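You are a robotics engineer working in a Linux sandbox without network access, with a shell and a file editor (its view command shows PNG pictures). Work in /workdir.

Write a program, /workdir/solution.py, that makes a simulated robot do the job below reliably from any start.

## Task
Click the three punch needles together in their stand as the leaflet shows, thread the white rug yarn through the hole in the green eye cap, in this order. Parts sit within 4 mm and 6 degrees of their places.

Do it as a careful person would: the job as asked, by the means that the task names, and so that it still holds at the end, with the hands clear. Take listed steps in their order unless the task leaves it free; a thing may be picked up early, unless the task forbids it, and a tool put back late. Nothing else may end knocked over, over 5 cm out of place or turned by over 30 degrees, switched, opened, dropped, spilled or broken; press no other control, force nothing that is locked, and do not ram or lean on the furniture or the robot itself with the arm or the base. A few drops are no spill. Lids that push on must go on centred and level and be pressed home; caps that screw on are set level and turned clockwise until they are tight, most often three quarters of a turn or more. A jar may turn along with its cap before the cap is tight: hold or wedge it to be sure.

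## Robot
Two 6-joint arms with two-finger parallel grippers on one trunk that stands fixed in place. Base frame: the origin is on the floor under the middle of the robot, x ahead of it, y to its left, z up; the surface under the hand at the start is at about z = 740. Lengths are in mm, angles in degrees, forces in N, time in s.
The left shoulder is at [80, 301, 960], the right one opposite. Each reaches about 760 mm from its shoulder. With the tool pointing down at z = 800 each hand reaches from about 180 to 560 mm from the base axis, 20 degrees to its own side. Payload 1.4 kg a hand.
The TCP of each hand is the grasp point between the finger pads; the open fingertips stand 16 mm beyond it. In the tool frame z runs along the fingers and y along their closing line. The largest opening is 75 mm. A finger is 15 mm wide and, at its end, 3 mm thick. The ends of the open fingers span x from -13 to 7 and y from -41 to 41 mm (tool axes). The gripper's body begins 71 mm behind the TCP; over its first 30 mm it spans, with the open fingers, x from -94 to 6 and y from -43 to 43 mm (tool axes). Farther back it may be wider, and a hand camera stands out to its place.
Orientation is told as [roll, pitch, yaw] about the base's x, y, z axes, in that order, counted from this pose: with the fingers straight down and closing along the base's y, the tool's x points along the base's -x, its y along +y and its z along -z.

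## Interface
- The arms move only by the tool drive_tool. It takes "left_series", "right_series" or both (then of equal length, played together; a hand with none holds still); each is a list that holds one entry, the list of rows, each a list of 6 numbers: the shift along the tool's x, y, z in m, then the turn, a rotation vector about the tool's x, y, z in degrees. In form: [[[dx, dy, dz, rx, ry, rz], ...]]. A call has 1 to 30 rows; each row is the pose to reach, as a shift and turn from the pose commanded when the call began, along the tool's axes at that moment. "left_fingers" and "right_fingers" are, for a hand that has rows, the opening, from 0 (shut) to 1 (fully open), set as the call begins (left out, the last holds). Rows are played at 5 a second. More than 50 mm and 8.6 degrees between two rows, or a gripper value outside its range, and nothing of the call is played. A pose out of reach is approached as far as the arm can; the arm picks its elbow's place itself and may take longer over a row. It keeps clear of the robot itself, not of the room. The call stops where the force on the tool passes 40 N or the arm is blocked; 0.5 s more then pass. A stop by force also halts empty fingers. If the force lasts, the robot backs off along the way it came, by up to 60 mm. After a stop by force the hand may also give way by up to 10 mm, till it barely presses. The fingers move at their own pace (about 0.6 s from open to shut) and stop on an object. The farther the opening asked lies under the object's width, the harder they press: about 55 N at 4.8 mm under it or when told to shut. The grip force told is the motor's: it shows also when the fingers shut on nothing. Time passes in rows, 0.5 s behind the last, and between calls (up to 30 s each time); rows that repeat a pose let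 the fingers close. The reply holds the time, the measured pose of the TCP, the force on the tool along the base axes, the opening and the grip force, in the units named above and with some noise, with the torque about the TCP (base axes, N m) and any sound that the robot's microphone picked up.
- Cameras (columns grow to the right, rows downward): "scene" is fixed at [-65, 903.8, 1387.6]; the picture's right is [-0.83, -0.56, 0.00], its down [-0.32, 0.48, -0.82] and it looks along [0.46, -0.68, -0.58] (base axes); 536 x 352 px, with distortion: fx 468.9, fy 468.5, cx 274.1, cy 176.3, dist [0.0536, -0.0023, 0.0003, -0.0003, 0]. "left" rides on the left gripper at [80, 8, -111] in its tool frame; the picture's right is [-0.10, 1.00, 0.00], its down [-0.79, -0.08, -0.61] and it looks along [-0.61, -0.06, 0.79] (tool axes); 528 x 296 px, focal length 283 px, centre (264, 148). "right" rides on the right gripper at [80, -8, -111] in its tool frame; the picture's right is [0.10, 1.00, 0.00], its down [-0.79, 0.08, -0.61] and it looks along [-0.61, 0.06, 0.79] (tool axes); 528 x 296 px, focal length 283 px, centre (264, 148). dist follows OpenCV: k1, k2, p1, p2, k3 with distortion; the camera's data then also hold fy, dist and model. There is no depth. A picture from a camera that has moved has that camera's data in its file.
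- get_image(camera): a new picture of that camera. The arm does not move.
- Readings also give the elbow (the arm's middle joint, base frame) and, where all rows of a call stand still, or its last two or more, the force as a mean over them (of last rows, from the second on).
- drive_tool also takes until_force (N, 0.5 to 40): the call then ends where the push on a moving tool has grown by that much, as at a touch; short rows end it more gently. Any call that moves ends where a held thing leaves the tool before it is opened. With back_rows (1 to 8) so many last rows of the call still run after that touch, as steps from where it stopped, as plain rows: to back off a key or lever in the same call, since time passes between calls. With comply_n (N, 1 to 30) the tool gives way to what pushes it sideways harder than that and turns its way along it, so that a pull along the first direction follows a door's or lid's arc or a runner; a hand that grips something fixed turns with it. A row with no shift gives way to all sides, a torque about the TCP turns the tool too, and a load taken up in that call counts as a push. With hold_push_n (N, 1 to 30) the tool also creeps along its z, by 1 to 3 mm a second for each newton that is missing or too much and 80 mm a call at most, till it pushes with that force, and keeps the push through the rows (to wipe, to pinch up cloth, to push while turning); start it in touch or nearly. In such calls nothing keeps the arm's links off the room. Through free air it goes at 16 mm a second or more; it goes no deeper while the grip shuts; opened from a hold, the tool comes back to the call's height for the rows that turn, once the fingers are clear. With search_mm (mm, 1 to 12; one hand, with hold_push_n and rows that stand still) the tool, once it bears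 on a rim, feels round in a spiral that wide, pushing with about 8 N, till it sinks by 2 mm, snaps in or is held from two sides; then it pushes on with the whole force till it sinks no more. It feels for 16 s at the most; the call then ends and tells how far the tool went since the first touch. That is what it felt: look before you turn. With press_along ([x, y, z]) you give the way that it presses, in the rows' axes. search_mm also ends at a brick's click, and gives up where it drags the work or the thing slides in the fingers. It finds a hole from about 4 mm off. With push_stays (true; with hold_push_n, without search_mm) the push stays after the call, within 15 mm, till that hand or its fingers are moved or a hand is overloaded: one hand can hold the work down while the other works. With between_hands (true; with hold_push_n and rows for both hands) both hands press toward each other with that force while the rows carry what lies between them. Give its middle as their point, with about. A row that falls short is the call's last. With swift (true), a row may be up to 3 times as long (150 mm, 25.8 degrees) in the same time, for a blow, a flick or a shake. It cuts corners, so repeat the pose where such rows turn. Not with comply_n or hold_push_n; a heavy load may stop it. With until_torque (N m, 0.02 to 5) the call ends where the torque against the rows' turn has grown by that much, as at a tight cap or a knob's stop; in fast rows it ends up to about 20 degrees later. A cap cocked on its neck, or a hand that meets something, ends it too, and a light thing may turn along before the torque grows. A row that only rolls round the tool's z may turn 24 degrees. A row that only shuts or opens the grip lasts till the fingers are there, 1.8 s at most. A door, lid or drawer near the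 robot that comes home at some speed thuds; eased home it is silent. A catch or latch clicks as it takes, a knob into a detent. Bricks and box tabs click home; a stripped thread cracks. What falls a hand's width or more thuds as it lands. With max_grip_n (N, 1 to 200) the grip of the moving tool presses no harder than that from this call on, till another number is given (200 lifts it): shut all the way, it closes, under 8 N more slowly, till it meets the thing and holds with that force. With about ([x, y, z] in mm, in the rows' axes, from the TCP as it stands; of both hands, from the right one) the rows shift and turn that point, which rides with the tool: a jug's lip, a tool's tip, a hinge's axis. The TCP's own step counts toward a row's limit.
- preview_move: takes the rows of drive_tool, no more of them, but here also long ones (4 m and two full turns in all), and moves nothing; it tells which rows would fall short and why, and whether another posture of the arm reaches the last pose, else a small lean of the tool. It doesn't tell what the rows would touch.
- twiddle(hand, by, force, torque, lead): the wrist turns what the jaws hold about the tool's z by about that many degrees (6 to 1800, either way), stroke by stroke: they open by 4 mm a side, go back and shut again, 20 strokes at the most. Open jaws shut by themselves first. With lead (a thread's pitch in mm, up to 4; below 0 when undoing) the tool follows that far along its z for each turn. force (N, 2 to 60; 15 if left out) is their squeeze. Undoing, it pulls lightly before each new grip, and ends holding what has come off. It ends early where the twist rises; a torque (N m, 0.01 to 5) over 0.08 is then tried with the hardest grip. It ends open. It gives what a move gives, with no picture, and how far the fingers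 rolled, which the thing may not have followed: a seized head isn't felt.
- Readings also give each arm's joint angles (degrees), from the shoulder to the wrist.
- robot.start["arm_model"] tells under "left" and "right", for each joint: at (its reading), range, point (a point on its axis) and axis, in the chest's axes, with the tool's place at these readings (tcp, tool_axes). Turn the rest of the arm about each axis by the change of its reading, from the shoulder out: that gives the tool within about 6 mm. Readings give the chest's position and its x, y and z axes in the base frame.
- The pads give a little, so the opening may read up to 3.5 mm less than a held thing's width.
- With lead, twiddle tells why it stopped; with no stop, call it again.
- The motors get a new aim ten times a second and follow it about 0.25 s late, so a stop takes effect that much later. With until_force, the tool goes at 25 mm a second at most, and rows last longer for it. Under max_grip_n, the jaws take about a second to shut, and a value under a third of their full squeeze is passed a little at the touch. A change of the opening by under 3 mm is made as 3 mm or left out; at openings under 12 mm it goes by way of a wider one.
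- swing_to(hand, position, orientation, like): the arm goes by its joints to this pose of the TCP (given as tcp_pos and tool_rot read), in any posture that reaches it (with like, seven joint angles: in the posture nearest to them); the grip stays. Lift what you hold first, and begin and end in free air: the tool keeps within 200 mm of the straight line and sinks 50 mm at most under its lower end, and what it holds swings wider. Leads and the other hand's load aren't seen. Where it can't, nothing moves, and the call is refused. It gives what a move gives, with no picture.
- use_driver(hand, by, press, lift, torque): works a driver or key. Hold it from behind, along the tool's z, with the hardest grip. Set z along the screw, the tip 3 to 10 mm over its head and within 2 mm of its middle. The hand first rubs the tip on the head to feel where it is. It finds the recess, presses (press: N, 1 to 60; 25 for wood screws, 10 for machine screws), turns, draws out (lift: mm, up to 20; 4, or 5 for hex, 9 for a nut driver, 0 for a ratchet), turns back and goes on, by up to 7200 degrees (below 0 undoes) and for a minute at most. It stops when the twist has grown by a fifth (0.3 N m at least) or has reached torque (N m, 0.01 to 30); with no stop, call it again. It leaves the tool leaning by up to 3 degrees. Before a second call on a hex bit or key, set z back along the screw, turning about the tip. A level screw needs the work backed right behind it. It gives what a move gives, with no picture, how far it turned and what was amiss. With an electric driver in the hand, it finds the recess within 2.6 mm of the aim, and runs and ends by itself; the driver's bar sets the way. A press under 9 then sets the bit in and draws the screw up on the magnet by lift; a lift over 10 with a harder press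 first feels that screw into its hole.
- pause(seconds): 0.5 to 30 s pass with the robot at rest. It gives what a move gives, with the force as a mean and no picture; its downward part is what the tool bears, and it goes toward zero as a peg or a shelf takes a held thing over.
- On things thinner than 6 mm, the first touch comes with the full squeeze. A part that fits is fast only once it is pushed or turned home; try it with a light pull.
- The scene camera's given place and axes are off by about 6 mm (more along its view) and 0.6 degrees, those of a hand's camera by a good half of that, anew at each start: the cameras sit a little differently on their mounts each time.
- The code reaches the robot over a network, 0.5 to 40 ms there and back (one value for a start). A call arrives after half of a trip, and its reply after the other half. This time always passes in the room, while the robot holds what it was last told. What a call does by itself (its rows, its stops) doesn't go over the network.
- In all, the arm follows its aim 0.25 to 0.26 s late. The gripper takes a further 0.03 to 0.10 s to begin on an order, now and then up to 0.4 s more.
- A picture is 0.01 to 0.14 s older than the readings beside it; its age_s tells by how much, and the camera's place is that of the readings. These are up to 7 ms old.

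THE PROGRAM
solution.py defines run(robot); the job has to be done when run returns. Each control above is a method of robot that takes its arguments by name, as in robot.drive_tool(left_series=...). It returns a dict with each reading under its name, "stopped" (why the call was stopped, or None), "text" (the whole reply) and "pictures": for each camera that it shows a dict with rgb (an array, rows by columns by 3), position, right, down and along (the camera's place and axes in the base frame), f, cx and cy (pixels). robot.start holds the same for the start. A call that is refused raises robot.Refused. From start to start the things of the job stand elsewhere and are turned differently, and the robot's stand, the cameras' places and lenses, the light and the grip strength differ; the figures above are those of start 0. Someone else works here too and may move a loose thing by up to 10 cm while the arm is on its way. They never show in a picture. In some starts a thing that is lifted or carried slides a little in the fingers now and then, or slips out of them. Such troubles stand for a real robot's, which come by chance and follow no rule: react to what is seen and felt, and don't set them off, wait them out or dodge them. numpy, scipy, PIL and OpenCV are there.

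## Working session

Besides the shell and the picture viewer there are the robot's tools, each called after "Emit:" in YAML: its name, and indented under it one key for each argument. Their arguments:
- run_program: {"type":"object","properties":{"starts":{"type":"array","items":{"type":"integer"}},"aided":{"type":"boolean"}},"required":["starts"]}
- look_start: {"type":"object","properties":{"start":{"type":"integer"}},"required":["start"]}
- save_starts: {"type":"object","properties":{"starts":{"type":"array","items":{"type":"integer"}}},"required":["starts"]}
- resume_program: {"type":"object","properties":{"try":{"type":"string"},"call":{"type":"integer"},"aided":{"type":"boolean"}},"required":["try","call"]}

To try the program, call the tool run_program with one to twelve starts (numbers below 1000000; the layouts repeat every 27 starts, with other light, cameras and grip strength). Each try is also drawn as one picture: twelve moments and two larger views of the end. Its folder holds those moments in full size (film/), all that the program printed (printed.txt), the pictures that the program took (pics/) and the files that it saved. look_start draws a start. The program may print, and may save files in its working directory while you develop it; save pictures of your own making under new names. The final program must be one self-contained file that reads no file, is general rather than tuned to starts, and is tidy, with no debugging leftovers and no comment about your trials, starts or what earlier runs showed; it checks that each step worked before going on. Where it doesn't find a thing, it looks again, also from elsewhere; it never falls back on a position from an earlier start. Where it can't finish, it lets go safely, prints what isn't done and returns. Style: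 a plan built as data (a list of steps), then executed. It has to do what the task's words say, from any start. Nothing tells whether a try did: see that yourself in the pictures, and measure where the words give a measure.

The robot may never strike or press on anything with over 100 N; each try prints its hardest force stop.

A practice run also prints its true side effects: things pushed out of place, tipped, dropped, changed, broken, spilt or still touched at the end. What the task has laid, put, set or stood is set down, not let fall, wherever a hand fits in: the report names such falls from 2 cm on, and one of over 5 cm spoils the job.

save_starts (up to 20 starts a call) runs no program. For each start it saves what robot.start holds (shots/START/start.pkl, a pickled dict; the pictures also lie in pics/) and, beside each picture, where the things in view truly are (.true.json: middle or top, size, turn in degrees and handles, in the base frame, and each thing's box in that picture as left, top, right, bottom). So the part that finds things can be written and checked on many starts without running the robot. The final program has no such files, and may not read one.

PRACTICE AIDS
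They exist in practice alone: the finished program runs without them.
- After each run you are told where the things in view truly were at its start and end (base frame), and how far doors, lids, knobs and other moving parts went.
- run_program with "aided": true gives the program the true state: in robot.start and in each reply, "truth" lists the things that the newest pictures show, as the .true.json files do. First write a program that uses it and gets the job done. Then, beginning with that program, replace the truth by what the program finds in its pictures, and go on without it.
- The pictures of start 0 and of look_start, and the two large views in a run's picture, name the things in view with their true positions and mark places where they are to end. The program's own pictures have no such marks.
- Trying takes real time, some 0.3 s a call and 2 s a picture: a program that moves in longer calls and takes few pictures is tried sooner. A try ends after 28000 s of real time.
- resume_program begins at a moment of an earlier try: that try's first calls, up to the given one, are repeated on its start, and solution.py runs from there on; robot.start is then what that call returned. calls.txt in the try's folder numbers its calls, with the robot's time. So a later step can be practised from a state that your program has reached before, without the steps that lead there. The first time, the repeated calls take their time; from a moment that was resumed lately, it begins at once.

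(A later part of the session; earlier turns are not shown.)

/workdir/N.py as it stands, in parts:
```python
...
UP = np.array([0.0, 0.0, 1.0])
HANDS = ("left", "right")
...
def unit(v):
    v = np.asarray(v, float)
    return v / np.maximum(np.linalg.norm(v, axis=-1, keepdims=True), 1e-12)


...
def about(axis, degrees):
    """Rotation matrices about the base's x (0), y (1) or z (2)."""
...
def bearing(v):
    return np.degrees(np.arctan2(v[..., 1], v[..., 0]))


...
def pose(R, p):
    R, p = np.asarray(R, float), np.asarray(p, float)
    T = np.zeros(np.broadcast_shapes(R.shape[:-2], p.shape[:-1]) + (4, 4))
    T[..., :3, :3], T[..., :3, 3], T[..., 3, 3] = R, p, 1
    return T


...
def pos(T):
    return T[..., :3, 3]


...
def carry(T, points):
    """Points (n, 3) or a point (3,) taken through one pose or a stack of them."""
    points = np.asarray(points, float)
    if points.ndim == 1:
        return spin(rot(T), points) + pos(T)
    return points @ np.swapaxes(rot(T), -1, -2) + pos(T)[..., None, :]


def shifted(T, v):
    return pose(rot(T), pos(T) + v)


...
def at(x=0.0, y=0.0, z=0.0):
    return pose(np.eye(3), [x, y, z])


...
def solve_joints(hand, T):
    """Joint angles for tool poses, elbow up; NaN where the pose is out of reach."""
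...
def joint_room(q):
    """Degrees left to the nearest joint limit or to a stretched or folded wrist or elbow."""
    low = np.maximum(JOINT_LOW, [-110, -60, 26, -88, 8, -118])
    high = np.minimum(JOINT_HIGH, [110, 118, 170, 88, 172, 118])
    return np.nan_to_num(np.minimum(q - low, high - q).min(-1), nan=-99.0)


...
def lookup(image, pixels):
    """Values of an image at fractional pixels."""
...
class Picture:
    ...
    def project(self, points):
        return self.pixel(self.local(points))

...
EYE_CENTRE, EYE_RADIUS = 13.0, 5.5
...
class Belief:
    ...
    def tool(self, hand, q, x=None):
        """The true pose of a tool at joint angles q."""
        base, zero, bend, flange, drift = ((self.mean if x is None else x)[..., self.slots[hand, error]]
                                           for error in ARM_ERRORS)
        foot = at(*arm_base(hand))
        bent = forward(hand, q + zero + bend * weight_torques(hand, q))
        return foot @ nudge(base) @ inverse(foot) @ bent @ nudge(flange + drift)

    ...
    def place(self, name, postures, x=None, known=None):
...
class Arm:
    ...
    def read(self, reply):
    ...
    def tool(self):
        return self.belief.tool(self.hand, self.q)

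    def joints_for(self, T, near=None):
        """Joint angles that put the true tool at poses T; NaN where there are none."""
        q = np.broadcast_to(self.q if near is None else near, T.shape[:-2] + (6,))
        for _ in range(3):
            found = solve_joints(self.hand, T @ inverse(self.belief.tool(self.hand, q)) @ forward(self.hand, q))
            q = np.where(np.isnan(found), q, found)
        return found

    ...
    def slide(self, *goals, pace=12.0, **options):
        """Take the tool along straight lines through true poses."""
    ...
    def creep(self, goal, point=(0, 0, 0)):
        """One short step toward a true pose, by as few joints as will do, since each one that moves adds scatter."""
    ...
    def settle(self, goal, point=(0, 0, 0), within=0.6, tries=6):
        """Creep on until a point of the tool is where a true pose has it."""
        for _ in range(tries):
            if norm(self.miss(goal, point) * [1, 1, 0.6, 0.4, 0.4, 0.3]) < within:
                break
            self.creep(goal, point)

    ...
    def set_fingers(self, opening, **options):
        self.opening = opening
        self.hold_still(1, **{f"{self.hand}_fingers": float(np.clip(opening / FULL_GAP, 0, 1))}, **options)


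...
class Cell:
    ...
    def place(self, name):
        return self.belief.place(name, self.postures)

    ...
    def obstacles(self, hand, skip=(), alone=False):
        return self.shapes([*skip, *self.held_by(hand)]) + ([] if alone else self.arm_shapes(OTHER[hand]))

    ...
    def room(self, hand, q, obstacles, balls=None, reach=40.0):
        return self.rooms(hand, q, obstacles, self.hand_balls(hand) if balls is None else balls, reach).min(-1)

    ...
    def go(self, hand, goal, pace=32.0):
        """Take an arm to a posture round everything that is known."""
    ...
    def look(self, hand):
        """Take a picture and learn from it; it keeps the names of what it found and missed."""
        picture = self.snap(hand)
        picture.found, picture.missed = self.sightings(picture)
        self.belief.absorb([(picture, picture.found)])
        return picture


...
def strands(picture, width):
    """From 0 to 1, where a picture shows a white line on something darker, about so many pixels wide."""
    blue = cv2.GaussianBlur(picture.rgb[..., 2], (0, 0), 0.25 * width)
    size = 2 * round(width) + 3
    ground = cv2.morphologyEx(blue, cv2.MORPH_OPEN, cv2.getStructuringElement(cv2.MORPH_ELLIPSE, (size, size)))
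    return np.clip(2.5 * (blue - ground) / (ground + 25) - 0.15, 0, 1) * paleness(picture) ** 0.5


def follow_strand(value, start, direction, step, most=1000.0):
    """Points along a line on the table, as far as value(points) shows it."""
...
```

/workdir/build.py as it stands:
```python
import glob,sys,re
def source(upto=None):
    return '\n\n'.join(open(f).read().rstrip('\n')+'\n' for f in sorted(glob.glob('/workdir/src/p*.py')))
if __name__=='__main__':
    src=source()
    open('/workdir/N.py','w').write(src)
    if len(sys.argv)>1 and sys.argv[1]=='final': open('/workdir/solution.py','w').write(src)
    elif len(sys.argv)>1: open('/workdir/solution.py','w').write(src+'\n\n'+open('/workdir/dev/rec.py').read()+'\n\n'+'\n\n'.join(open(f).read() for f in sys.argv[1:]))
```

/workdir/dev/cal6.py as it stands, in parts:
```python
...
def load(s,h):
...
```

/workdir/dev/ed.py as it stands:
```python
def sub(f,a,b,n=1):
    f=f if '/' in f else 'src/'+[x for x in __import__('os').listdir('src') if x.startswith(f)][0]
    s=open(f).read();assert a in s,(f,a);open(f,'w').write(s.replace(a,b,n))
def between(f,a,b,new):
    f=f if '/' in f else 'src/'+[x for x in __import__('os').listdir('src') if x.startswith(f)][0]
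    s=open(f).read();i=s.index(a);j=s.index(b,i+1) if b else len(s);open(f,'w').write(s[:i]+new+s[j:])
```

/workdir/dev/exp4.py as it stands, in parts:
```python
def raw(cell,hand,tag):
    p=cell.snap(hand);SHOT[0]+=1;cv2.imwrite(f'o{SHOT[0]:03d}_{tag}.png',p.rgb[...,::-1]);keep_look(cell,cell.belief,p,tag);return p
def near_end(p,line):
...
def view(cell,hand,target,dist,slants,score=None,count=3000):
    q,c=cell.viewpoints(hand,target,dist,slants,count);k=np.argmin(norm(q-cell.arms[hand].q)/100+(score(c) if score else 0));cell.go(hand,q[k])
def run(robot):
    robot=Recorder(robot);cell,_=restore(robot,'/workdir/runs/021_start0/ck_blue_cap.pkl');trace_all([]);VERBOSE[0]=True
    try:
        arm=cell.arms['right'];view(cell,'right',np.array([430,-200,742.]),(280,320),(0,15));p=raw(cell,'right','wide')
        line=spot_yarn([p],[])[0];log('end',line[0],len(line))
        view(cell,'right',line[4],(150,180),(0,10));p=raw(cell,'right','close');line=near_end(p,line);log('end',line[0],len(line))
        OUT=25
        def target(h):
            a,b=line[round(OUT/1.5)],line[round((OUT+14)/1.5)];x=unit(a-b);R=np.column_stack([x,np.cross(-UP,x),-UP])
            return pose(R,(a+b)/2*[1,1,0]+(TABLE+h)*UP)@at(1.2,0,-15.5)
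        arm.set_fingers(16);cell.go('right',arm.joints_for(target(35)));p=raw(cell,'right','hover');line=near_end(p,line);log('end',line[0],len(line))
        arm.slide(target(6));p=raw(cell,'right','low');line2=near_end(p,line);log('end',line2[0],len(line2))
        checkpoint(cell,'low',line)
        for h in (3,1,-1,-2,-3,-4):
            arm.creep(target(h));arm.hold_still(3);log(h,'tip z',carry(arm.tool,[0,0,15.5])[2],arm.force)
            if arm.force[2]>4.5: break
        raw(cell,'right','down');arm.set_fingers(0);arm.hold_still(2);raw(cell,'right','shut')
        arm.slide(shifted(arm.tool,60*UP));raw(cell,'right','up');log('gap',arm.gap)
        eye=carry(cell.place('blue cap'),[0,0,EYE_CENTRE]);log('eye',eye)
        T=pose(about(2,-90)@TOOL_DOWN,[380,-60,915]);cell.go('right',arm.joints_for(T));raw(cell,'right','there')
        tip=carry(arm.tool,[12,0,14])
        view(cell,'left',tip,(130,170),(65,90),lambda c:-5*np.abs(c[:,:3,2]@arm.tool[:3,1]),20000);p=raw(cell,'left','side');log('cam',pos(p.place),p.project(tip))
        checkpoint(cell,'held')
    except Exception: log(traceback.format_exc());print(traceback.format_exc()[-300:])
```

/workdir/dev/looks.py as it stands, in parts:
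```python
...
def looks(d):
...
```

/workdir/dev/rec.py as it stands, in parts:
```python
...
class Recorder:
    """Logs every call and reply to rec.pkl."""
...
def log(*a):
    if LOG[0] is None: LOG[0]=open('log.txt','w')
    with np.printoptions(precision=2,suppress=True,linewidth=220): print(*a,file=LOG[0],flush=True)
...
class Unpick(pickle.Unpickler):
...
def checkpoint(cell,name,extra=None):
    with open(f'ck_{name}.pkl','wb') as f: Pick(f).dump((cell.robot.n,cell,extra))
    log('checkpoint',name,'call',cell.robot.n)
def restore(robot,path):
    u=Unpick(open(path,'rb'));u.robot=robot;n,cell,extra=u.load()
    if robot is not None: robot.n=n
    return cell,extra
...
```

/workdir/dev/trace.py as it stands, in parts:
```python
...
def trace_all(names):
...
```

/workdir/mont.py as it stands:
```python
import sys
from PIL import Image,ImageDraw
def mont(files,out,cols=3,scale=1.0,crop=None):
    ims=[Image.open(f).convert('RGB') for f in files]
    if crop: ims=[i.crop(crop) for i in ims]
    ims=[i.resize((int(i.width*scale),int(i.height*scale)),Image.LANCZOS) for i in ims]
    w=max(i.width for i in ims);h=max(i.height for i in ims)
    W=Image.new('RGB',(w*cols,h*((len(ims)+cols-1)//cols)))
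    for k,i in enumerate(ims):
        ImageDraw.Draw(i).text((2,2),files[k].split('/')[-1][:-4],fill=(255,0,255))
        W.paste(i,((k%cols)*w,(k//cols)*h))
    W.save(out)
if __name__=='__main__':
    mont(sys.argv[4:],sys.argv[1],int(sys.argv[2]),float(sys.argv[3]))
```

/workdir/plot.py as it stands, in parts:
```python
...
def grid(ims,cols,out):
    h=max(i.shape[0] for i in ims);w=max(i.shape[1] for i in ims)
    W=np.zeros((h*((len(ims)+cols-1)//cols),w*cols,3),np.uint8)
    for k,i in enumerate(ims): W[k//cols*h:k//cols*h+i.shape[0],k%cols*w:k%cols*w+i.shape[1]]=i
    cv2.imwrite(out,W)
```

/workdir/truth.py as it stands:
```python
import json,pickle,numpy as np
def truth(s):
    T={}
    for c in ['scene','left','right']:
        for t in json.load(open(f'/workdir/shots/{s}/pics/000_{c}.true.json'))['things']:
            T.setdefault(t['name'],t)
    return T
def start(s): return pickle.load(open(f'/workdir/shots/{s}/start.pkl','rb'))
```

View /workdir/v/m.png

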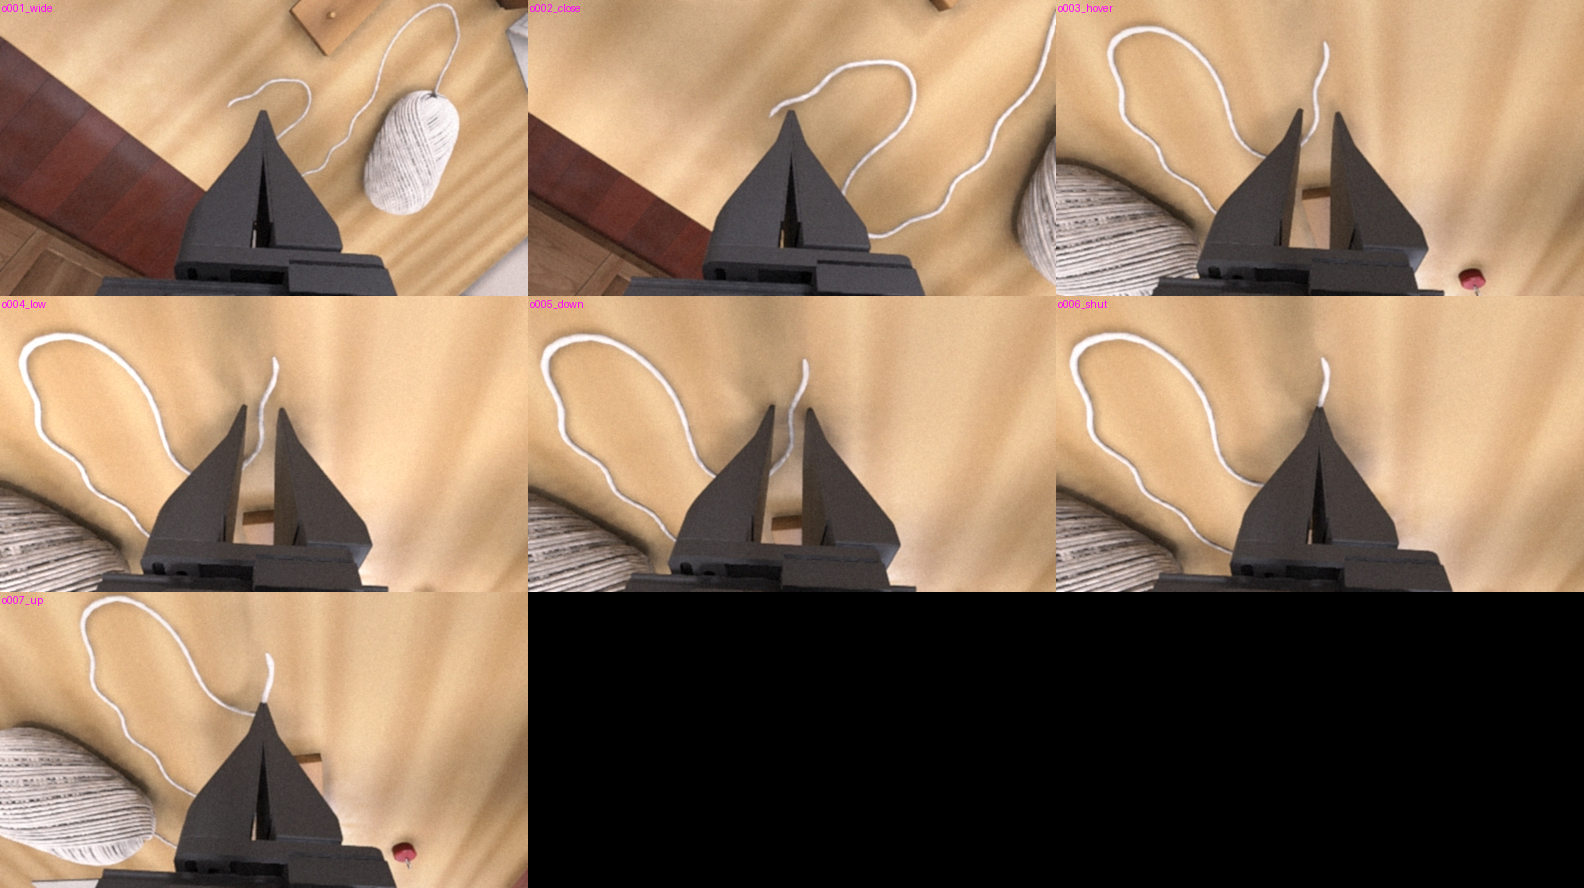

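```bash
cd /workdir/dev && cat > t_feed.py <<'E'
from load import *
def tool_for(eye,way,spin_,pitch,out=20):
    R=np.column_stack([way,np.cross(-UP,way),-UP]);return pose(R,eye)@pose(about(0,spin_)@about(1,pitch),np.zeros(3))@at(-6-out,0,-14)
S=np.arange(-90,91,10.)
for s in range(27):
    st=TR.truth(s)['needle stand'];P=pose(about(2,st['yaw']),st['centre']);eye=carry(P,[75,8,0]);eye[2]=904;o=f'{s:2d} '
    for hand in HANDS:
        for d in (-1,1):
            q=np.array([solve_joints(hand,tool_for(eye,d*P[:3,0],S,0,out)) for out in (0,35)]);r=joint_room(q).min(0)
            o+=hand[0]+('in ' if d<0 else 'out')+' '+''.join('#' if x>10 else '+' if x>3 else '.' for x in r)+'  '
    print(o)
E
python3 t_feed.py; grep -n "" /workdir/runs/022_start0/calls.txt | tail -7 | cut -c1-100
```

```text
 0 lin  .........########+.  lout .########+.........  rin  ...................  rout ##+................  
 1 lin  ...................  lout ...................  rin  ...................  rout ...............+###  
 2 lin  ...................  lout ...................  rin  #+.................  rout .................+#  
 3 lin  ..#######+.........  lout ...................  rin  .#######...........  rout ............######+  
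 4 lin  ........+########..  lout ...................  rin  ...................  rout .................##  
 5 lin  .########+.........  lout .........#######+..  rin  #+.................  rout .................##  
 6 lin  .########..........  lout ...............+##.  rin  .#+................  rout .............######  
 7 lin  #######............  lout ...............+##.  rin  .#+................  rout ............+######  
 8 lin  .......+######+....  lout ....+######+.......  rin  ...................  rout ...................  
 9 lin  .########..........  lout .........++..+++#+.  rin  +#.................  rout ..............#####  
10 lin  ...................  lout ........+########..  rin  .........+#######+.  rout .########..........  
11 lin  .########..........  lout ...............+##.  rin  .#+................  rout .............######  
12 lin  .########+.........  lout .........########..  rin  ##.................  rout ................+##  
13 lin  ...................  lout ...................  rin  ##.................  rout ..............+####  
14 lin  ...................  lout ...................  rin  ...................  rout .................+#  
15 lin  +######+...........  lout ..........########.  rin  ##+................  rout ................+##  
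16 lin  ######.............  lout ................+#.  rin  .##+++.............  rout ............#######  
17 lin  +#######...........  lout ..........+..+++##.  rin  +#+................  rout ..............#####  
18 lin  .########..........  lout .........########+.  rin  ##.................  rout ..................+  
19 lin  .########+.........  lout .........#######+..  rin  #+.................  rout .................##  
20 lin  ...........++++....  lout ...................  rin  ...................  rout ...................  
21 lin  ######.............  lout ................+#.  rin  .##++..............  rout ............+######  
22 lin  .########+.........  lout .........########+.  rin  ##.................  rout .................+#  
23 lin  ...................  lout ........+########..  rin  ................+#+  rout ######.............  
24 lin  +########..........  lout ................+#.  rin  .#+................  rout .............######  
25 lin  .########+.........  lout .........########+.  rin  ##.................  rout ...................  
26 lin  ........+########+.  lout ....++++++#+.......  rin  ...................  rout ...................  
213:213 308.1 s drive_tool
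214:214 309.1 s drive_tool
215:215 309.1 s get_image
216:216 311.2 s drive_tool
217:217 311.2 s get_image
218:218 317.8 s drive_tool
219:219 318.7 s drive_tool
```

```bash
cd /workdir && python3 - <<'E'
s=open('dev/exp4.py').read()
a=s.index('def run(robot)')
open('dev/ylib.py','w').write(s[:a])
open('dev/exp5.py','w').write('''
def tool_for(eye,way,spin_,pitch,out=20):
    R=np.column_stack([way,np.cross(-UP,way),-UP]);return pose(R,eye)@pose(about(0,spin_)@about(1,pitch),np.zeros(3))@at(-6-out,0,-14)
def run(robot):
    robot=Recorder(robot);cell,line=restore(robot,'/workdir/runs/022_start0/ck_low.pkl');trace_all([]);VERBOSE[0]=True
    try:
        arm=cell.arms['right']
        for k in range(3): arm.creep(shifted(arm.tool,(-3,-2.5,-2.5)[k]*UP))
        arm.set_fingers(0);arm.slide(shifted(arm.tool,60*UP));raw(cell,'right','up')
        cap=cell.place('blue cap');eye=carry(cap,[0,0,EYE_CENTRE]);best=[]
        for d in (-1,1):
            for sp in range(-90,91,5):
                T=np.array([tool_for(eye,d*cap[:3,0],sp,0,o) for o in (3,45)]);q=arm.joints_for(T)
                if joint_room(q).min()>2: best.append((min(joint_room(q).min(),12)-abs(sp)/100,d,sp,cell.room('right',q,cell.obstacles('right')).min()))
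        log(np.array(sorted(best)[::-1]));_,d,sp,_=max(best)
        cell.go('right',arm.joints_for(tool_for(eye,d*cap[:3,0],sp,0,40)));raw(cell,'right','there');p=cell.look('right')
        tip=carry(arm.tool,[20,0,14])
        for sl in ((60,90),(0,25)):
            view(cell,'left',tip,(130,170),sl,lambda c:5*np.abs(c[:,:3,2]@arm.tool[:3,0]),20000);p=raw(cell,'left','side');log('cam',pos(p.place),p.project(tip));cell.look('left')
        checkpoint(cell,'held',(d,sp))
    except Exception: log(traceback.format_exc());print(traceback.format_exc()[-300:])
''')
E
sed -i 's/p.rgb\[...,::-1\]);keep/p.rgb[...,::-1].astype(np.uint8));keep/' dev/ylib.py; python3 build.py dev/trace.py dev/ylib.py dev/exp5.py
```

```text
(no output)
```

Emit:
resume_program:
  try: "022_start0"
  call: 201
  aided: true

```text
start 0: the program ran to its end; ended at 312 s after 10 calls; force stops 0; side effects: rug yarn is still touched; picture: runs/023_start0/film.png
truly, at the start (base frame, mm): needle stand middle [514.0, 172.0, 763.0], turned 98.0 degrees; red needle point middle [482.0, 600.0, 748.0], turned 48.0 degrees; blue needle point middle [371.0, 197.0, 748.0], turned 162.0 degrees; green needle point middle [413.0, 464.0, 748.0], turned -56.0 degrees; red needle handle middle [436.0, 133.0, 753.0], turned -32.0 degrees; red eye cap middle [311.0, 30.0, 753.0], turned -177.0 degrees; blue needle handle middle [297.0, 190.0, 753.0], turned -122.0 degrees; blue eye cap middle [423.0, 223.0, 753.0], turned -4.0 degrees; green needle handle middle [354.0, 250.0, 753.0], turned 129.0 degrees; green eye cap middle [253.0, 440.0, 753.0], turned 20.0 degrees; white rug yarn middle [523.0, -133.0, 743.0]; point block middle [481.0, 405.0, 760.0], turned -90.0 degrees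; handle rest middle [431.0, -50.0, 750.0], turned -90.0 degrees; needle leaflet middle [709.0, 259.0, 873.0], turned -94.0 degrees; rug wool skein middle [610.0, -134.0, 775.0], turned -60.0 degrees
truly, at the end (base frame, mm): needle stand middle [514.0, 172.0, 763.0], turned 98.0 degrees; red needle point middle [482.0, 600.0, 748.0], turned 48.0 degrees; blue needle point middle [506.0, 171.0, 782.0], turned 133.0 degrees; green needle point middle [413.0, 464.0, 748.0], turned -56.0 degrees; red needle handle middle [436.0, 133.0, 753.0], turned -32.0 degrees; red eye cap middle [311.0, 30.0, 753.0], turned -177.0 degrees; blue needle handle middle [506.0, 171.0, 845.0], turned -134.0 degrees; blue eye cap middle [506.0, 171.0, 896.0], turned -80.0 degrees; green needle handle middle [354.0, 250.0, 753.0], turned 129.0 degrees; green eye cap middle [253.0, 440.0, 753.0], turned 20.0 degrees; white rug yarn middle [532.0, -1.0, 776.0]; handle rest middle [431.0, -50.0, 750.0], turned -90.0 degrees; needle leaflet middle [709.0, 259.0, 873.0], turned -94.0 degrees; rug wool skein middle [610.0, -134.0, 775.0], turned -60.0 degrees; point block middle [481.0, 405.0, 760.0], turned -90.0 degrees
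 return _wrapfunc(a, 'argmin', axis=axis, out=out, **kwds)
    return bound(*args, **kwds)
ValueError: attempt to get argmin of an empty sequence
```

```bash
cd /workdir && cut -c1-170 runs/023_start0/log.txt; python3 mont.py v/m.png 2 1.4 runs/023_start0/o0*{up,there,side}.png
```

```text
creep [-1.   0.5 -1.7 -0.2  0.1  0.2] f [-0.5 -0.1  1.4]
creep [-0.1 -0.1  1.9 -0.1  0.1  0. ] f [-1.6 -1.4  1.4]
creep [-0.  -0.   2.5 -0.   0.  -0. ] f [-2.8 -1.7  4.4]
fingers r 0 -> 0.0 f [-2.1 -0.8  3.9]
[[ 11.25   1.   -75.     1.69]
 [ 11.2    1.   -80.     1.73]
 [ 11.2   -1.    80.     1.77]
 [ 11.15   1.   -85.     1.79]
 [ 11.15  -1.    85.     1.83]
 [ 11.1    1.   -90.     1.87]
 [ 11.1   -1.    90.     1.9 ]
 [ 10.07  -1.    75.     1.73]
 [  7.82   1.   -70.     1.67]
 [  4.34   1.   -65.     1.66]]
look 3 r found 3 missed [] 
Traceback (most recent call last):
  File "solution.py", line 1998, in run
    view(cell,'left',tip,(130,170),sl,lambda c:5*np.abs(c[:,:3,2]@arm.tool[:3,0]),20000);p=raw(cell,'left','side');log('cam',pos(p.place),p.project(tip));cell.look('left'
    ~~~~^^^^^^^^^^^^^^^^^^^^^^^^^^^^^^^^^^^^^^^^^^^^^^^^^^^^^^^^^^^^^^^^^^^^^^^^^^^^^^^^
  File "solution.py", line 1977, in view
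    q,c=cell.viewpoints(hand,target,dist,slants,count);k=np.argmin(norm(q-cell.arms[hand].q)/100+(score(c) if score else 0));cell.go(hand,q[k])
                                                         ~~~~~~~~~^^^^^^^^^^^^^^^^^^^^^^^^^^^^^^^^^^^^^^^^^^^^^^^^^^^^^^^^^^
ValueError: attempt to get argmin of an empty sequence
Traceback (most recent call last):
  File "/workdir/mont.py", line 14, in <module>
    mont(sys.argv[4:],sys.argv[1],int(sys.argv[2]),float(sys.argv[3]))
    ~~~~^^^^^^^^^^^^^^^^^^^^^^^^^^^^^^^^^^^^^^^^^^^^^^^^^^^^^^^^^^^^^^
  File "/workdir/mont.py", line 4, in mont
    ims=[Image.open(f).convert('RGB') for f in files]
         ~~~~~~~~~~^^^
FileNotFoundError: [Errno 2] No such file or directory: 'runs/023_start0/o0*side.png'
```

View /workdir/v/m.png

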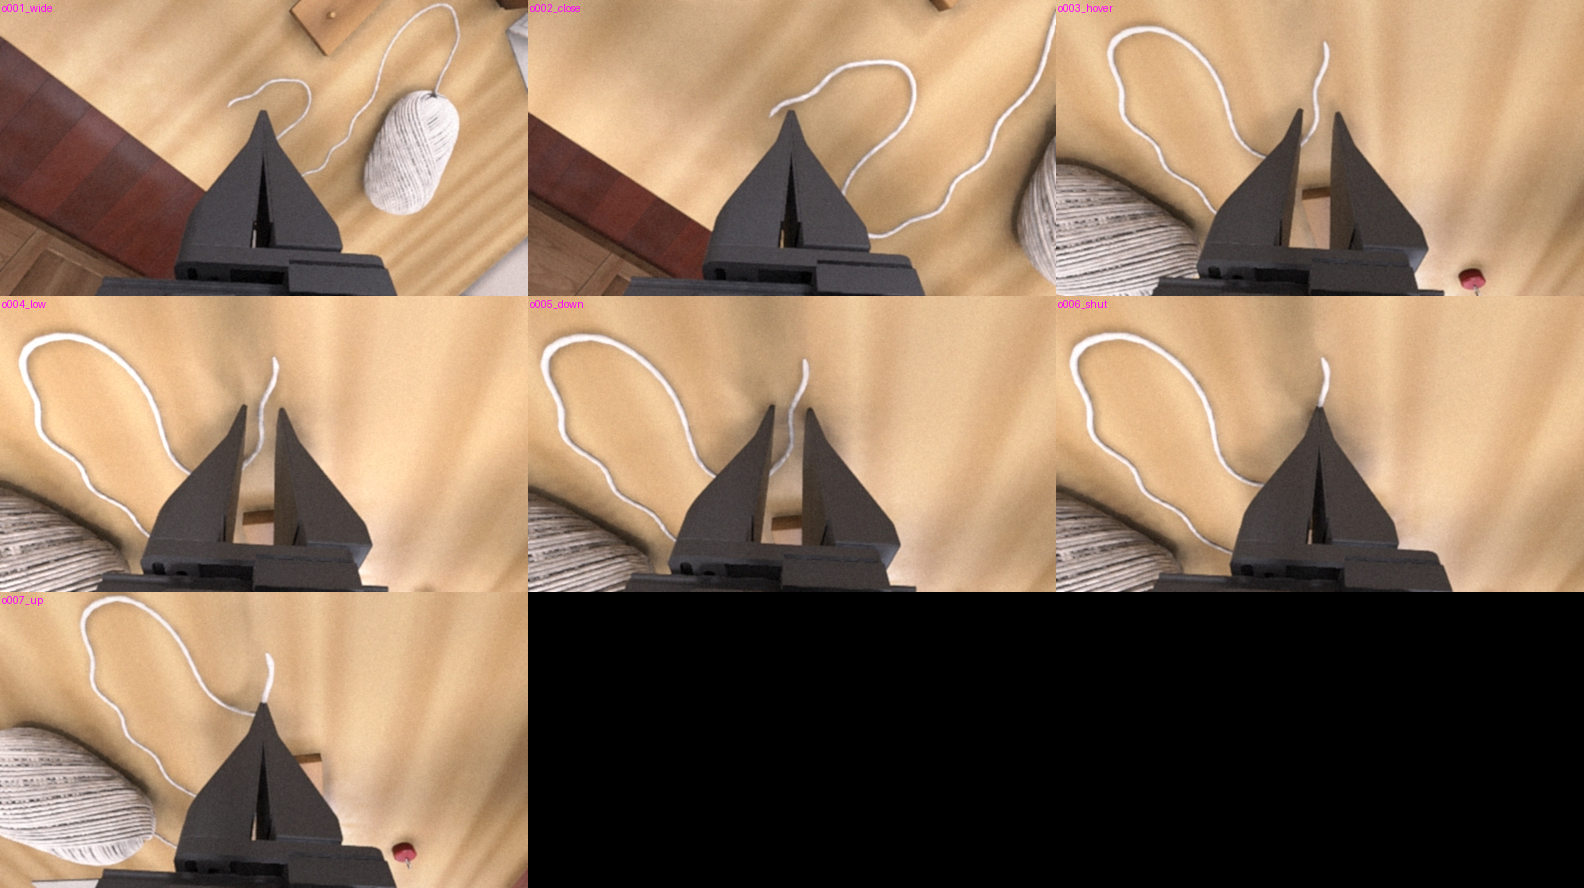

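```bash
cd /workdir && python3 - <<'E'
import sys;sys.path.insert(0,'dev')
from ed import *
between('dev/exp5.py','        for sl in','    except','''        for dist,sl in (((130,260),(50,90)),((130,200),(0,25))):
            view(cell,'left',tip,dist,sl,lambda c:5*np.abs(c[:,:3,2]@arm.tool[:3,0]),20000);p=raw(cell,'left','side');log('cam',pos(p.place),p.project(tip));cell.look('left')
        checkpoint(cell,'held',(d,sp))
        cap=cell.place('blue cap');eye=carry(cap,[0,0,EYE_CENTRE]);log('eye',eye)
        arm.settle(tool_for(eye,d*cap[:3,0],sp,0,30),(20,0,14),1);raw(cell,'right','at');raw(cell,'left','at')
        arm.slide(tool_for(eye,d*cap[:3,0],sp,0,4),pace=5,free=False);raw(cell,'right','in');raw(cell,'left','in');checkpoint(cell,'in',(d,sp))
        arm.set_fingers(8);raw(cell,'left','let');robot.pause(seconds=3);raw(cell,'left','let');raw(cell,'right','let')
''')
E
python3 build.py dev/trace.py dev/ylib.py dev/exp5.py
```

```text
(no output)
```

Emit:
resume_program:
  try: "022_start0"
  call: 201
  aided: true

```text
start 0: the program ran to its end; ended at 330 s after 29 calls; force stops 0; side effects: none; picture: runs/024_start0/film.png
truly, at the start (base frame, mm): needle stand middle [514.0, 172.0, 763.0], turned 98.0 degrees; red needle point middle [482.0, 600.0, 748.0], turned 48.0 degrees; blue needle point middle [371.0, 197.0, 748.0], turned 162.0 degrees; green needle point middle [413.0, 464.0, 748.0], turned -56.0 degrees; red needle handle middle [436.0, 133.0, 753.0], turned -32.0 degrees; red eye cap middle [311.0, 30.0, 753.0], turned -177.0 degrees; blue needle handle middle [297.0, 190.0, 753.0], turned -122.0 degrees; blue eye cap middle [423.0, 223.0, 753.0], turned -4.0 degrees; green needle handle middle [354.0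, 250.0, 753.0], turned 129.0 degrees; green eye cap middle [253.0, 440.0, 753.0], turned 20.0 degrees; white rug yarn middle [523.0, -133.0, 743.0]; point block middle [481.0, 405.0, 760.0], turned -90.0 degrees; handle rest middle [431.0, -50.0, 750.0], turned -90.0 degrees; needle leaflet middle [709.0, 259.0, 873.0], turned -94.0 degrees; rug wool skein middle [610.0, -134.0, 775.0], turned -60.0 degrees
truly, at the end (base frame, mm): needle stand middle [514.0, 172.0, 763.0], turned 98.0 degrees; red needle point middle [482.0, 600.0, 748.0], turned 48.0 degrees; blue needle point middle [506.0, 171.0, 782.0], turned 133.0 degrees; green needle point middle [413.0, 464.0, 748.0], turned -56.0 degrees; red needle handle middle [436.0, 133.0, 753.0], turned -32.0 degrees; red eye cap middle [311.0, 30.0, 753.0], turned -177.0 degrees; blue needle handle middle [506.0, 171.0, 845.0], turned -134.0 degrees; blue eye cap middle [506.0, 171.0, 896.0], turned -80.0 degrees; green needle handle middle [354.0, 250.0, 753.0], turned 129.0 degrees; green eye cap middle [253.0, 440.0, 753.0], turned 20.0 degrees; white rug yarn middle [529.0, 1.0, 758.0]; needle leaflet middle [709.0, 259.0, 873.0], turned -94.0 degrees; handle rest middle [431.0, -50.0, 750.0], turned -90.0 degrees; point block middle [481.0, 405.0, 760.0], turned -90.0 degrees; rug wool skein middle [610.0, -134.0, 775.0], turned -60.0 degrees
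```

```bash
cd /workdir && cut -c1-170 runs/024_start0/log.txt | tail -n +15; python3 mont.py v/m.png 3 1 $(ls runs/024_start0/o0*[a-z].png | head -12)
```

```text
look 3 r found 3 missed [] 
cam [ 303.84  161.53 1063.32] [255.36  96.2 ]
look 5 l found 3 missed ['blue handle'] 
cam [ 430.42  170.33 1066.1 ] [264.57  89.96]
look 7 l found 4 missed ['blue handle'] 
checkpoint held call 217
eye [495.97 173.81 903.4 ]
creep [ 0.7  1.7  4.9  0.6 -0.3  2.1] f [-2.8 -4.4  2.4]
creep [0.1 0.7 1.1 0.2 0.4 2. ] f [-1.5 -1.5  0.4]
creep [-0.  -0.2 -1.1 -0.1  0.8  1.8] f [-0.6 -1.6  1.3]
checkpoint in call 225
fingers r 8 -> 8.2 f [-0.  -0.   0.2]
```

View /workdir/v/m.png

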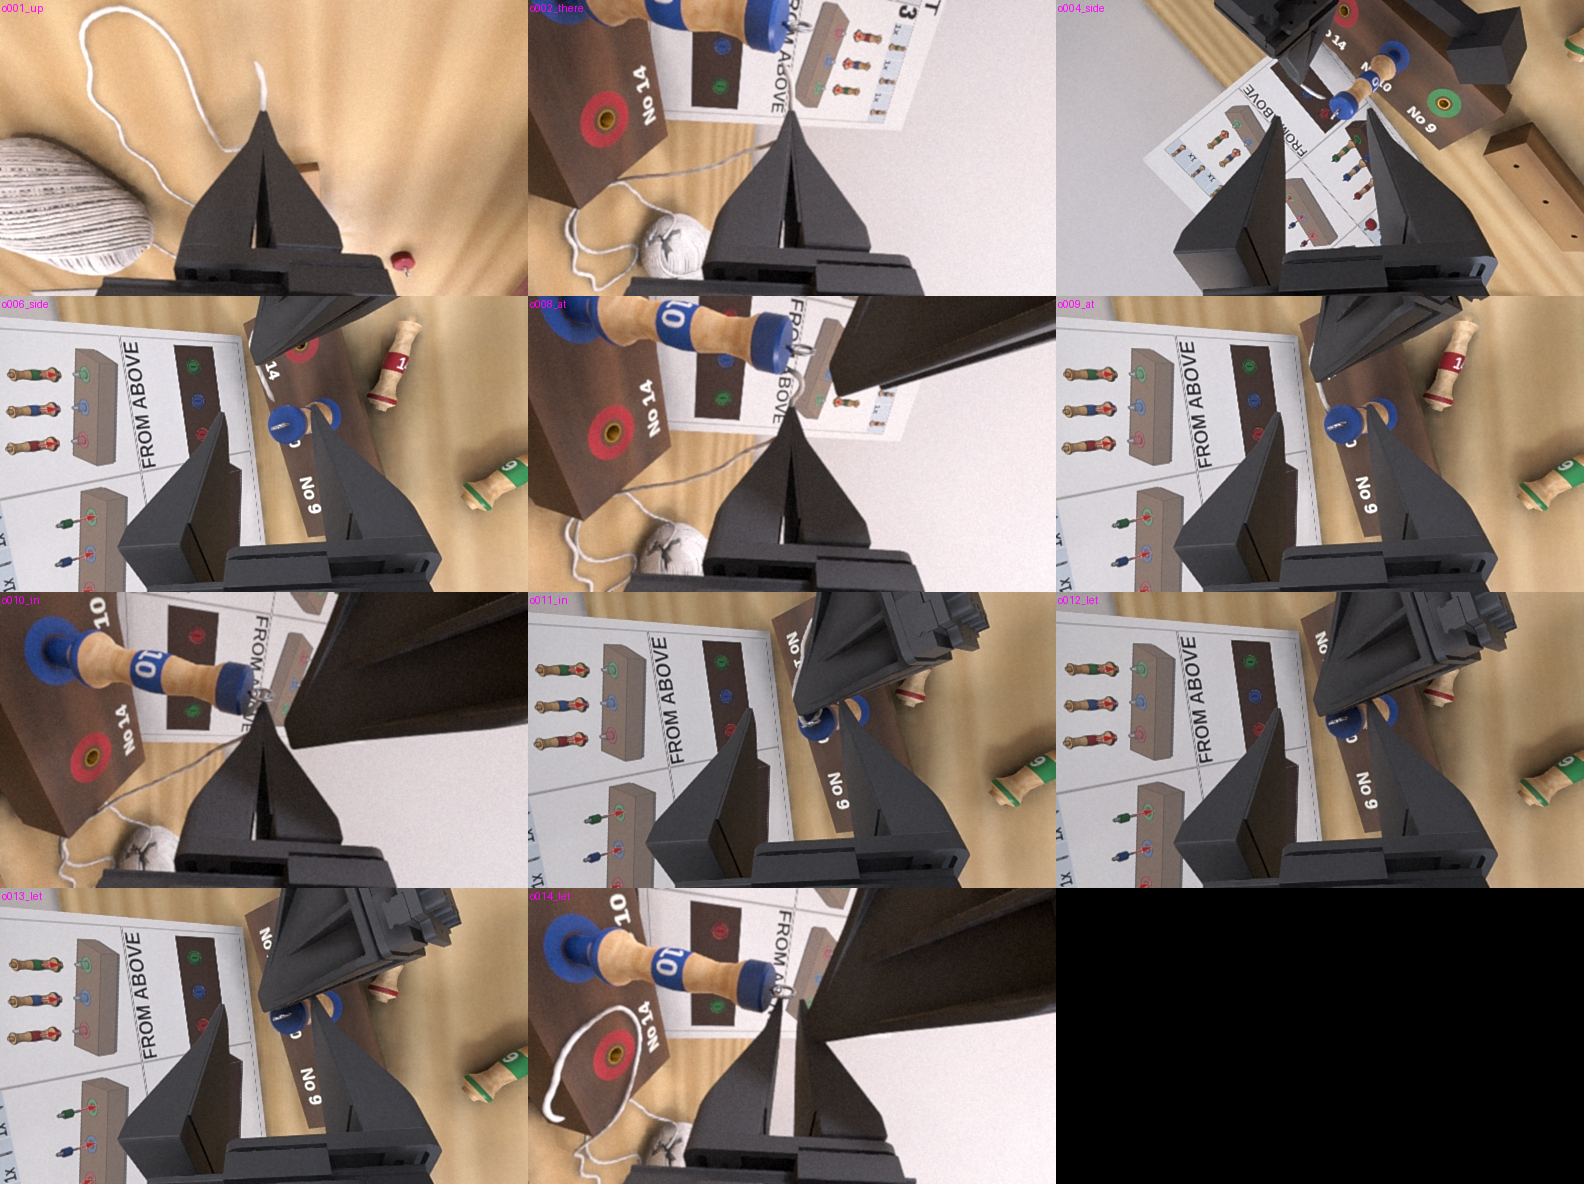

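```bash
cd /workdir && python3 - <<'E'
import cv2,glob,plot
C={'001':(262,90),'002':(262,85),'004':(258,90),'006':(265,90),'008':(262,85),'009':(270,105),'010':(262,100),'011':(280,120)}
ims=[cv2.resize(cv2.imread(glob.glob(f'runs/024_start0/o{k}*')[0])[v-40:v+40,u-40:u+40],None,fx=4.5,fy=4.5,interpolation=cv2.INTER_CUBIC) for k,(u,v) in C.items()]
plot.grid(ims,4,'v/m.png')
E
```

```text
(no output)
```

View /workdir/v/m.png

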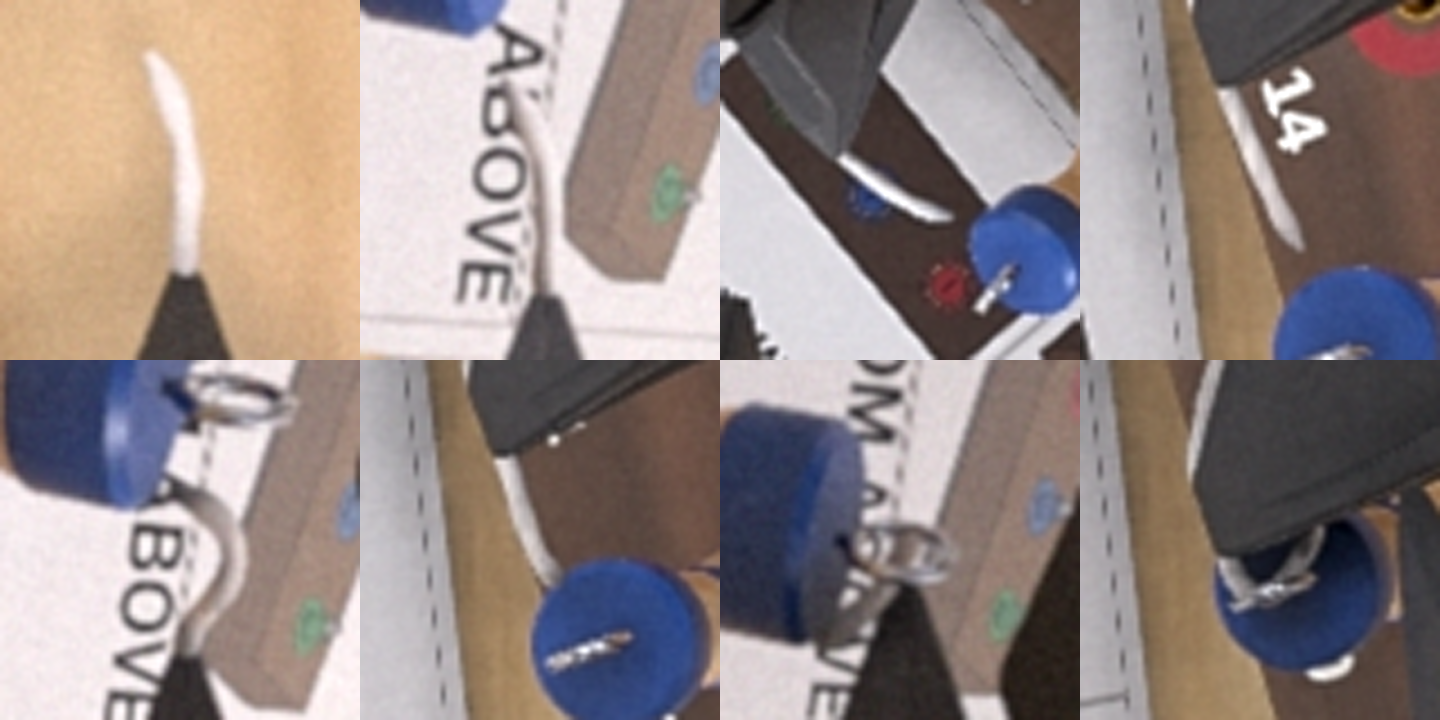

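```bash
cd /workdir && cat > dev/exp5.py <<'E'
def run(robot):
    robot=Recorder(robot);cell,(d,sp)=restore(robot,'/workdir/runs/024_start0/ck_held.pkl');trace_all([]);VERBOSE[0]=True
    try:
        arm=cell.arms['right'];f=open('/workdir/runs/024_start0/looks.pkl','rb');u=Unpick(f);u.robot=None;k,n,B,p,*_=u.load();p.rgb=p.rgb.astype(np.float32)
        p.place=B.mounts['right'];img=strands(p,7);E=follow_strand(lambda P:lookup(img,p.project(P)),np.array([6.5,0,14.]),0,1.5)[::-1];log(E)
        cap=cell.place('blue cap');eye=carry(cap,[0,0,EYE_CENTRE]);way=d*cap[:3,0];x=unit(E[0]-E[10])
        R=np.column_stack([way,np.cross(-UP,way),-UP])@about(0,sp)@about(2,-bearing(x));log('bend',bearing(x))
        T=lambda e:pose(R,eye-R@e)
        arm.slide(shifted(T(E[0]),-15*way+2*UP));arm.settle(shifted(T(E[0]),-5*way),E[0],.8,8);raw(cell,'right','at');raw(cell,'left','at')
        for e in E[[2,5,8,11,len(E)-3]]: arm.creep(T(e),e)
        raw(cell,'right','in');raw(cell,'left','in');checkpoint(cell,'in',(d,sp))
        arm.set_fingers(8);raw(cell,'right','let');arm.slide(arm.tool@at(-8,0,-30));raw(cell,'left','back');robot.pause(seconds=30);raw(cell,'left','wait');robot.pause(seconds=30);raw(cell,'left','wait');raw(cell,'right','wait');checkpoint(cell,'let',(d,sp))
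    except Exception: log(traceback.format_exc());print(traceback.format_exc()[-300:])
E
python3 build.py dev/trace.py dev/ylib.py dev/exp5.py
```

```text
(no output)
```

Emit:
resume_program:
  try: "024_start0"
  call: 217
  aided: true

```text
start 0: the program ran to its end; ended at 320 s after 0 calls; force stops 0; side effects: rug yarn is still touched; picture: runs/025_start0/film.png
truly, at the start (base frame, mm): needle stand middle [514.0, 172.0, 763.0], turned 98.0 degrees; red needle point middle [482.0, 600.0, 748.0], turned 48.0 degrees; blue needle point middle [371.0, 197.0, 748.0], turned 162.0 degrees; green needle point middle [413.0, 464.0, 748.0], turned -56.0 degrees; red needle handle middle [436.0, 133.0, 753.0], turned -32.0 degrees; red eye cap middle [311.0, 30.0, 753.0], turned -177.0 degrees; blue needle handle middle [297.0, 190.0, 753.0], turned -122.0 degrees; blue eye cap middle [423.0, 223.0, 753.0], turned -4.0 degrees; green needle handle middle [354.0, 250.0, 753.0], turned 129.0 degrees; green eye cap middle [253.0, 440.0, 753.0], turned 20.0 degrees; white rug yarn middle [523.0, -133.0, 743.0]; point block middle [481.0, 405.0, 760.0], turned -90.0 degrees; handle rest middle [431.0, -50.0, 750.0], turned -90.0 degrees; needle leaflet middle [709.0, 259.0, 873.0], turned -94.0 degrees; rug wool skein middle [610.0, -134.0, 775.0], turned -60.0 degrees
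truly, at the end (base frame, mm): needle stand middle [514.0, 172.0, 763.0], turned 98.0 degrees; red needle point middle [482.0, 600.0, 748.0], turned 48.0 degrees; blue needle point middle [506.0, 171.0, 782.0], turned 133.0 degrees; green needle point middle [413.0, 464.0, 748.0], turned -56.0 degrees; red needle handle middle [436.0, 133.0, 753.0], turned -32.0 degrees; red eye cap middle [311.0, 30.0, 753.0], turned -177.0 degrees; blue needle handle middle [506.0, 171.0, 845.0], turned -134.0 degrees; blue eye cap middle [506.0, 171.0, 896.0], turned -80.0 degrees; green needle handle middle [354.0, 250.0, 753.0], turned 129.0 degrees; green eye cap middle [253.0, 440.0, 753.0], turned 20.0 degrees; white rug yarn middle [533.0, -6.0, 775.0]; handle rest middle [431.0, -50.0, 750.0], turned -90.0 degrees; needle leaflet middle [709.0, 259.0, 873.0], turned -94.0 degrees; point block middle [481.0, 405.0, 760.0], turned -90.0 degrees; rug wool skein middle [610.0, -134.0, 775.0], turned -60.0 degrees
shifted(T(E[0]),-5*way),E[0],.8,8);raw(cell,'right','at');raw(cell,'left','at')
    ~~~~~~~~~^^^^^^^^^^^^^^^^^^^^^^^^^^^^^^^
  File "solution.py", line 978, in slide
    raise Trouble(f"the {self.hand} arm cannot reach along that line")
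<run_path>.Trouble: the right arm cannot reach along that line
```

```bash
cd /workdir && cut -c1-170 runs/025_start0/log.txt | tail -n +14; python3 - <<'E'
import cv2,glob,plot
ims=[cv2.resize(cv2.imread(f)[40:190,190:350],None,fx=2,fy=2,interpolation=cv2.INTER_CUBIC) for f in sorted(glob.glob('runs/025_start0/o0*'))]
plot.grid(ims,5,'v/m.png')
E
```

```text
 [10.99 -0.31 14.  ]
 [ 9.49 -0.21 14.  ]
 [ 8.   -0.1  14.  ]
 [ 6.5   0.   14.  ]]
bend -18.798703379231448
Traceback (most recent call last):
  File "solution.py", line 1988, in run
    arm.slide(shifted(T(E[0]),-15*way+2*UP));arm.settle(shifted(T(E[0]),-5*way),E[0],.8,8);raw(cell,'right','at');raw(cell,'left','at')
    ~~~~~~~~~^^^^^^^^^^^^^^^^^^^^^^^^^^^^^^^
  File "solution.py", line 978, in slide
    raise Trouble(f"the {self.hand} arm cannot reach along that line")
<run_path>.Trouble: the right arm cannot reach along that line
Traceback (most recent call last):
  File "<stdin>", line 3, in <module>
  File "/workdir/plot.py", line 19, in grid
    h=max(i.shape[0] for i in ims);w=max(i.shape[1] for i in ims)
ValueError: max() iterable argument is empty
```

View /workdir/v/m.png

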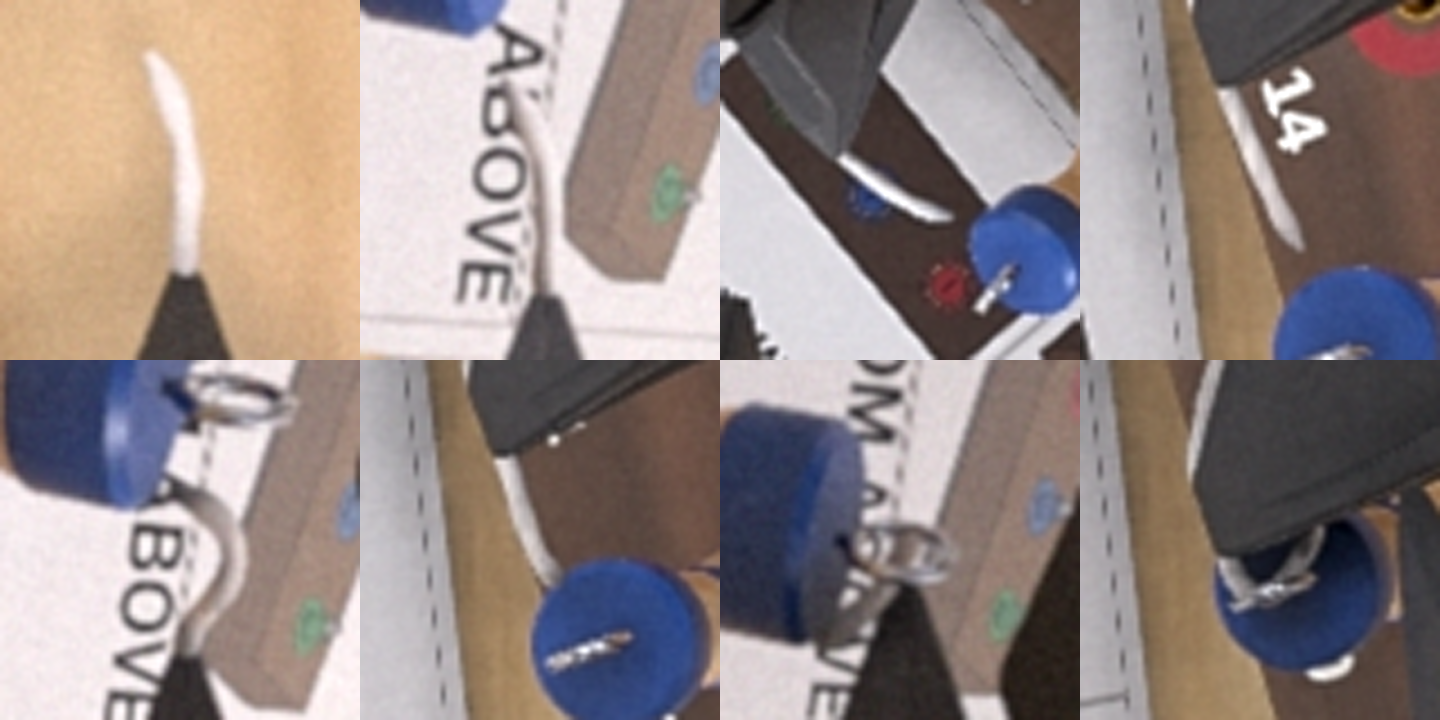

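```bash
cd /workdir && sed -i 's/@about(2,-bearing(x));/@about(2,-0.2*bearing(x));/' dev/exp5.py && python3 build.py dev/trace.py dev/ylib.py dev/exp5.py
```

```text
(no output)
```

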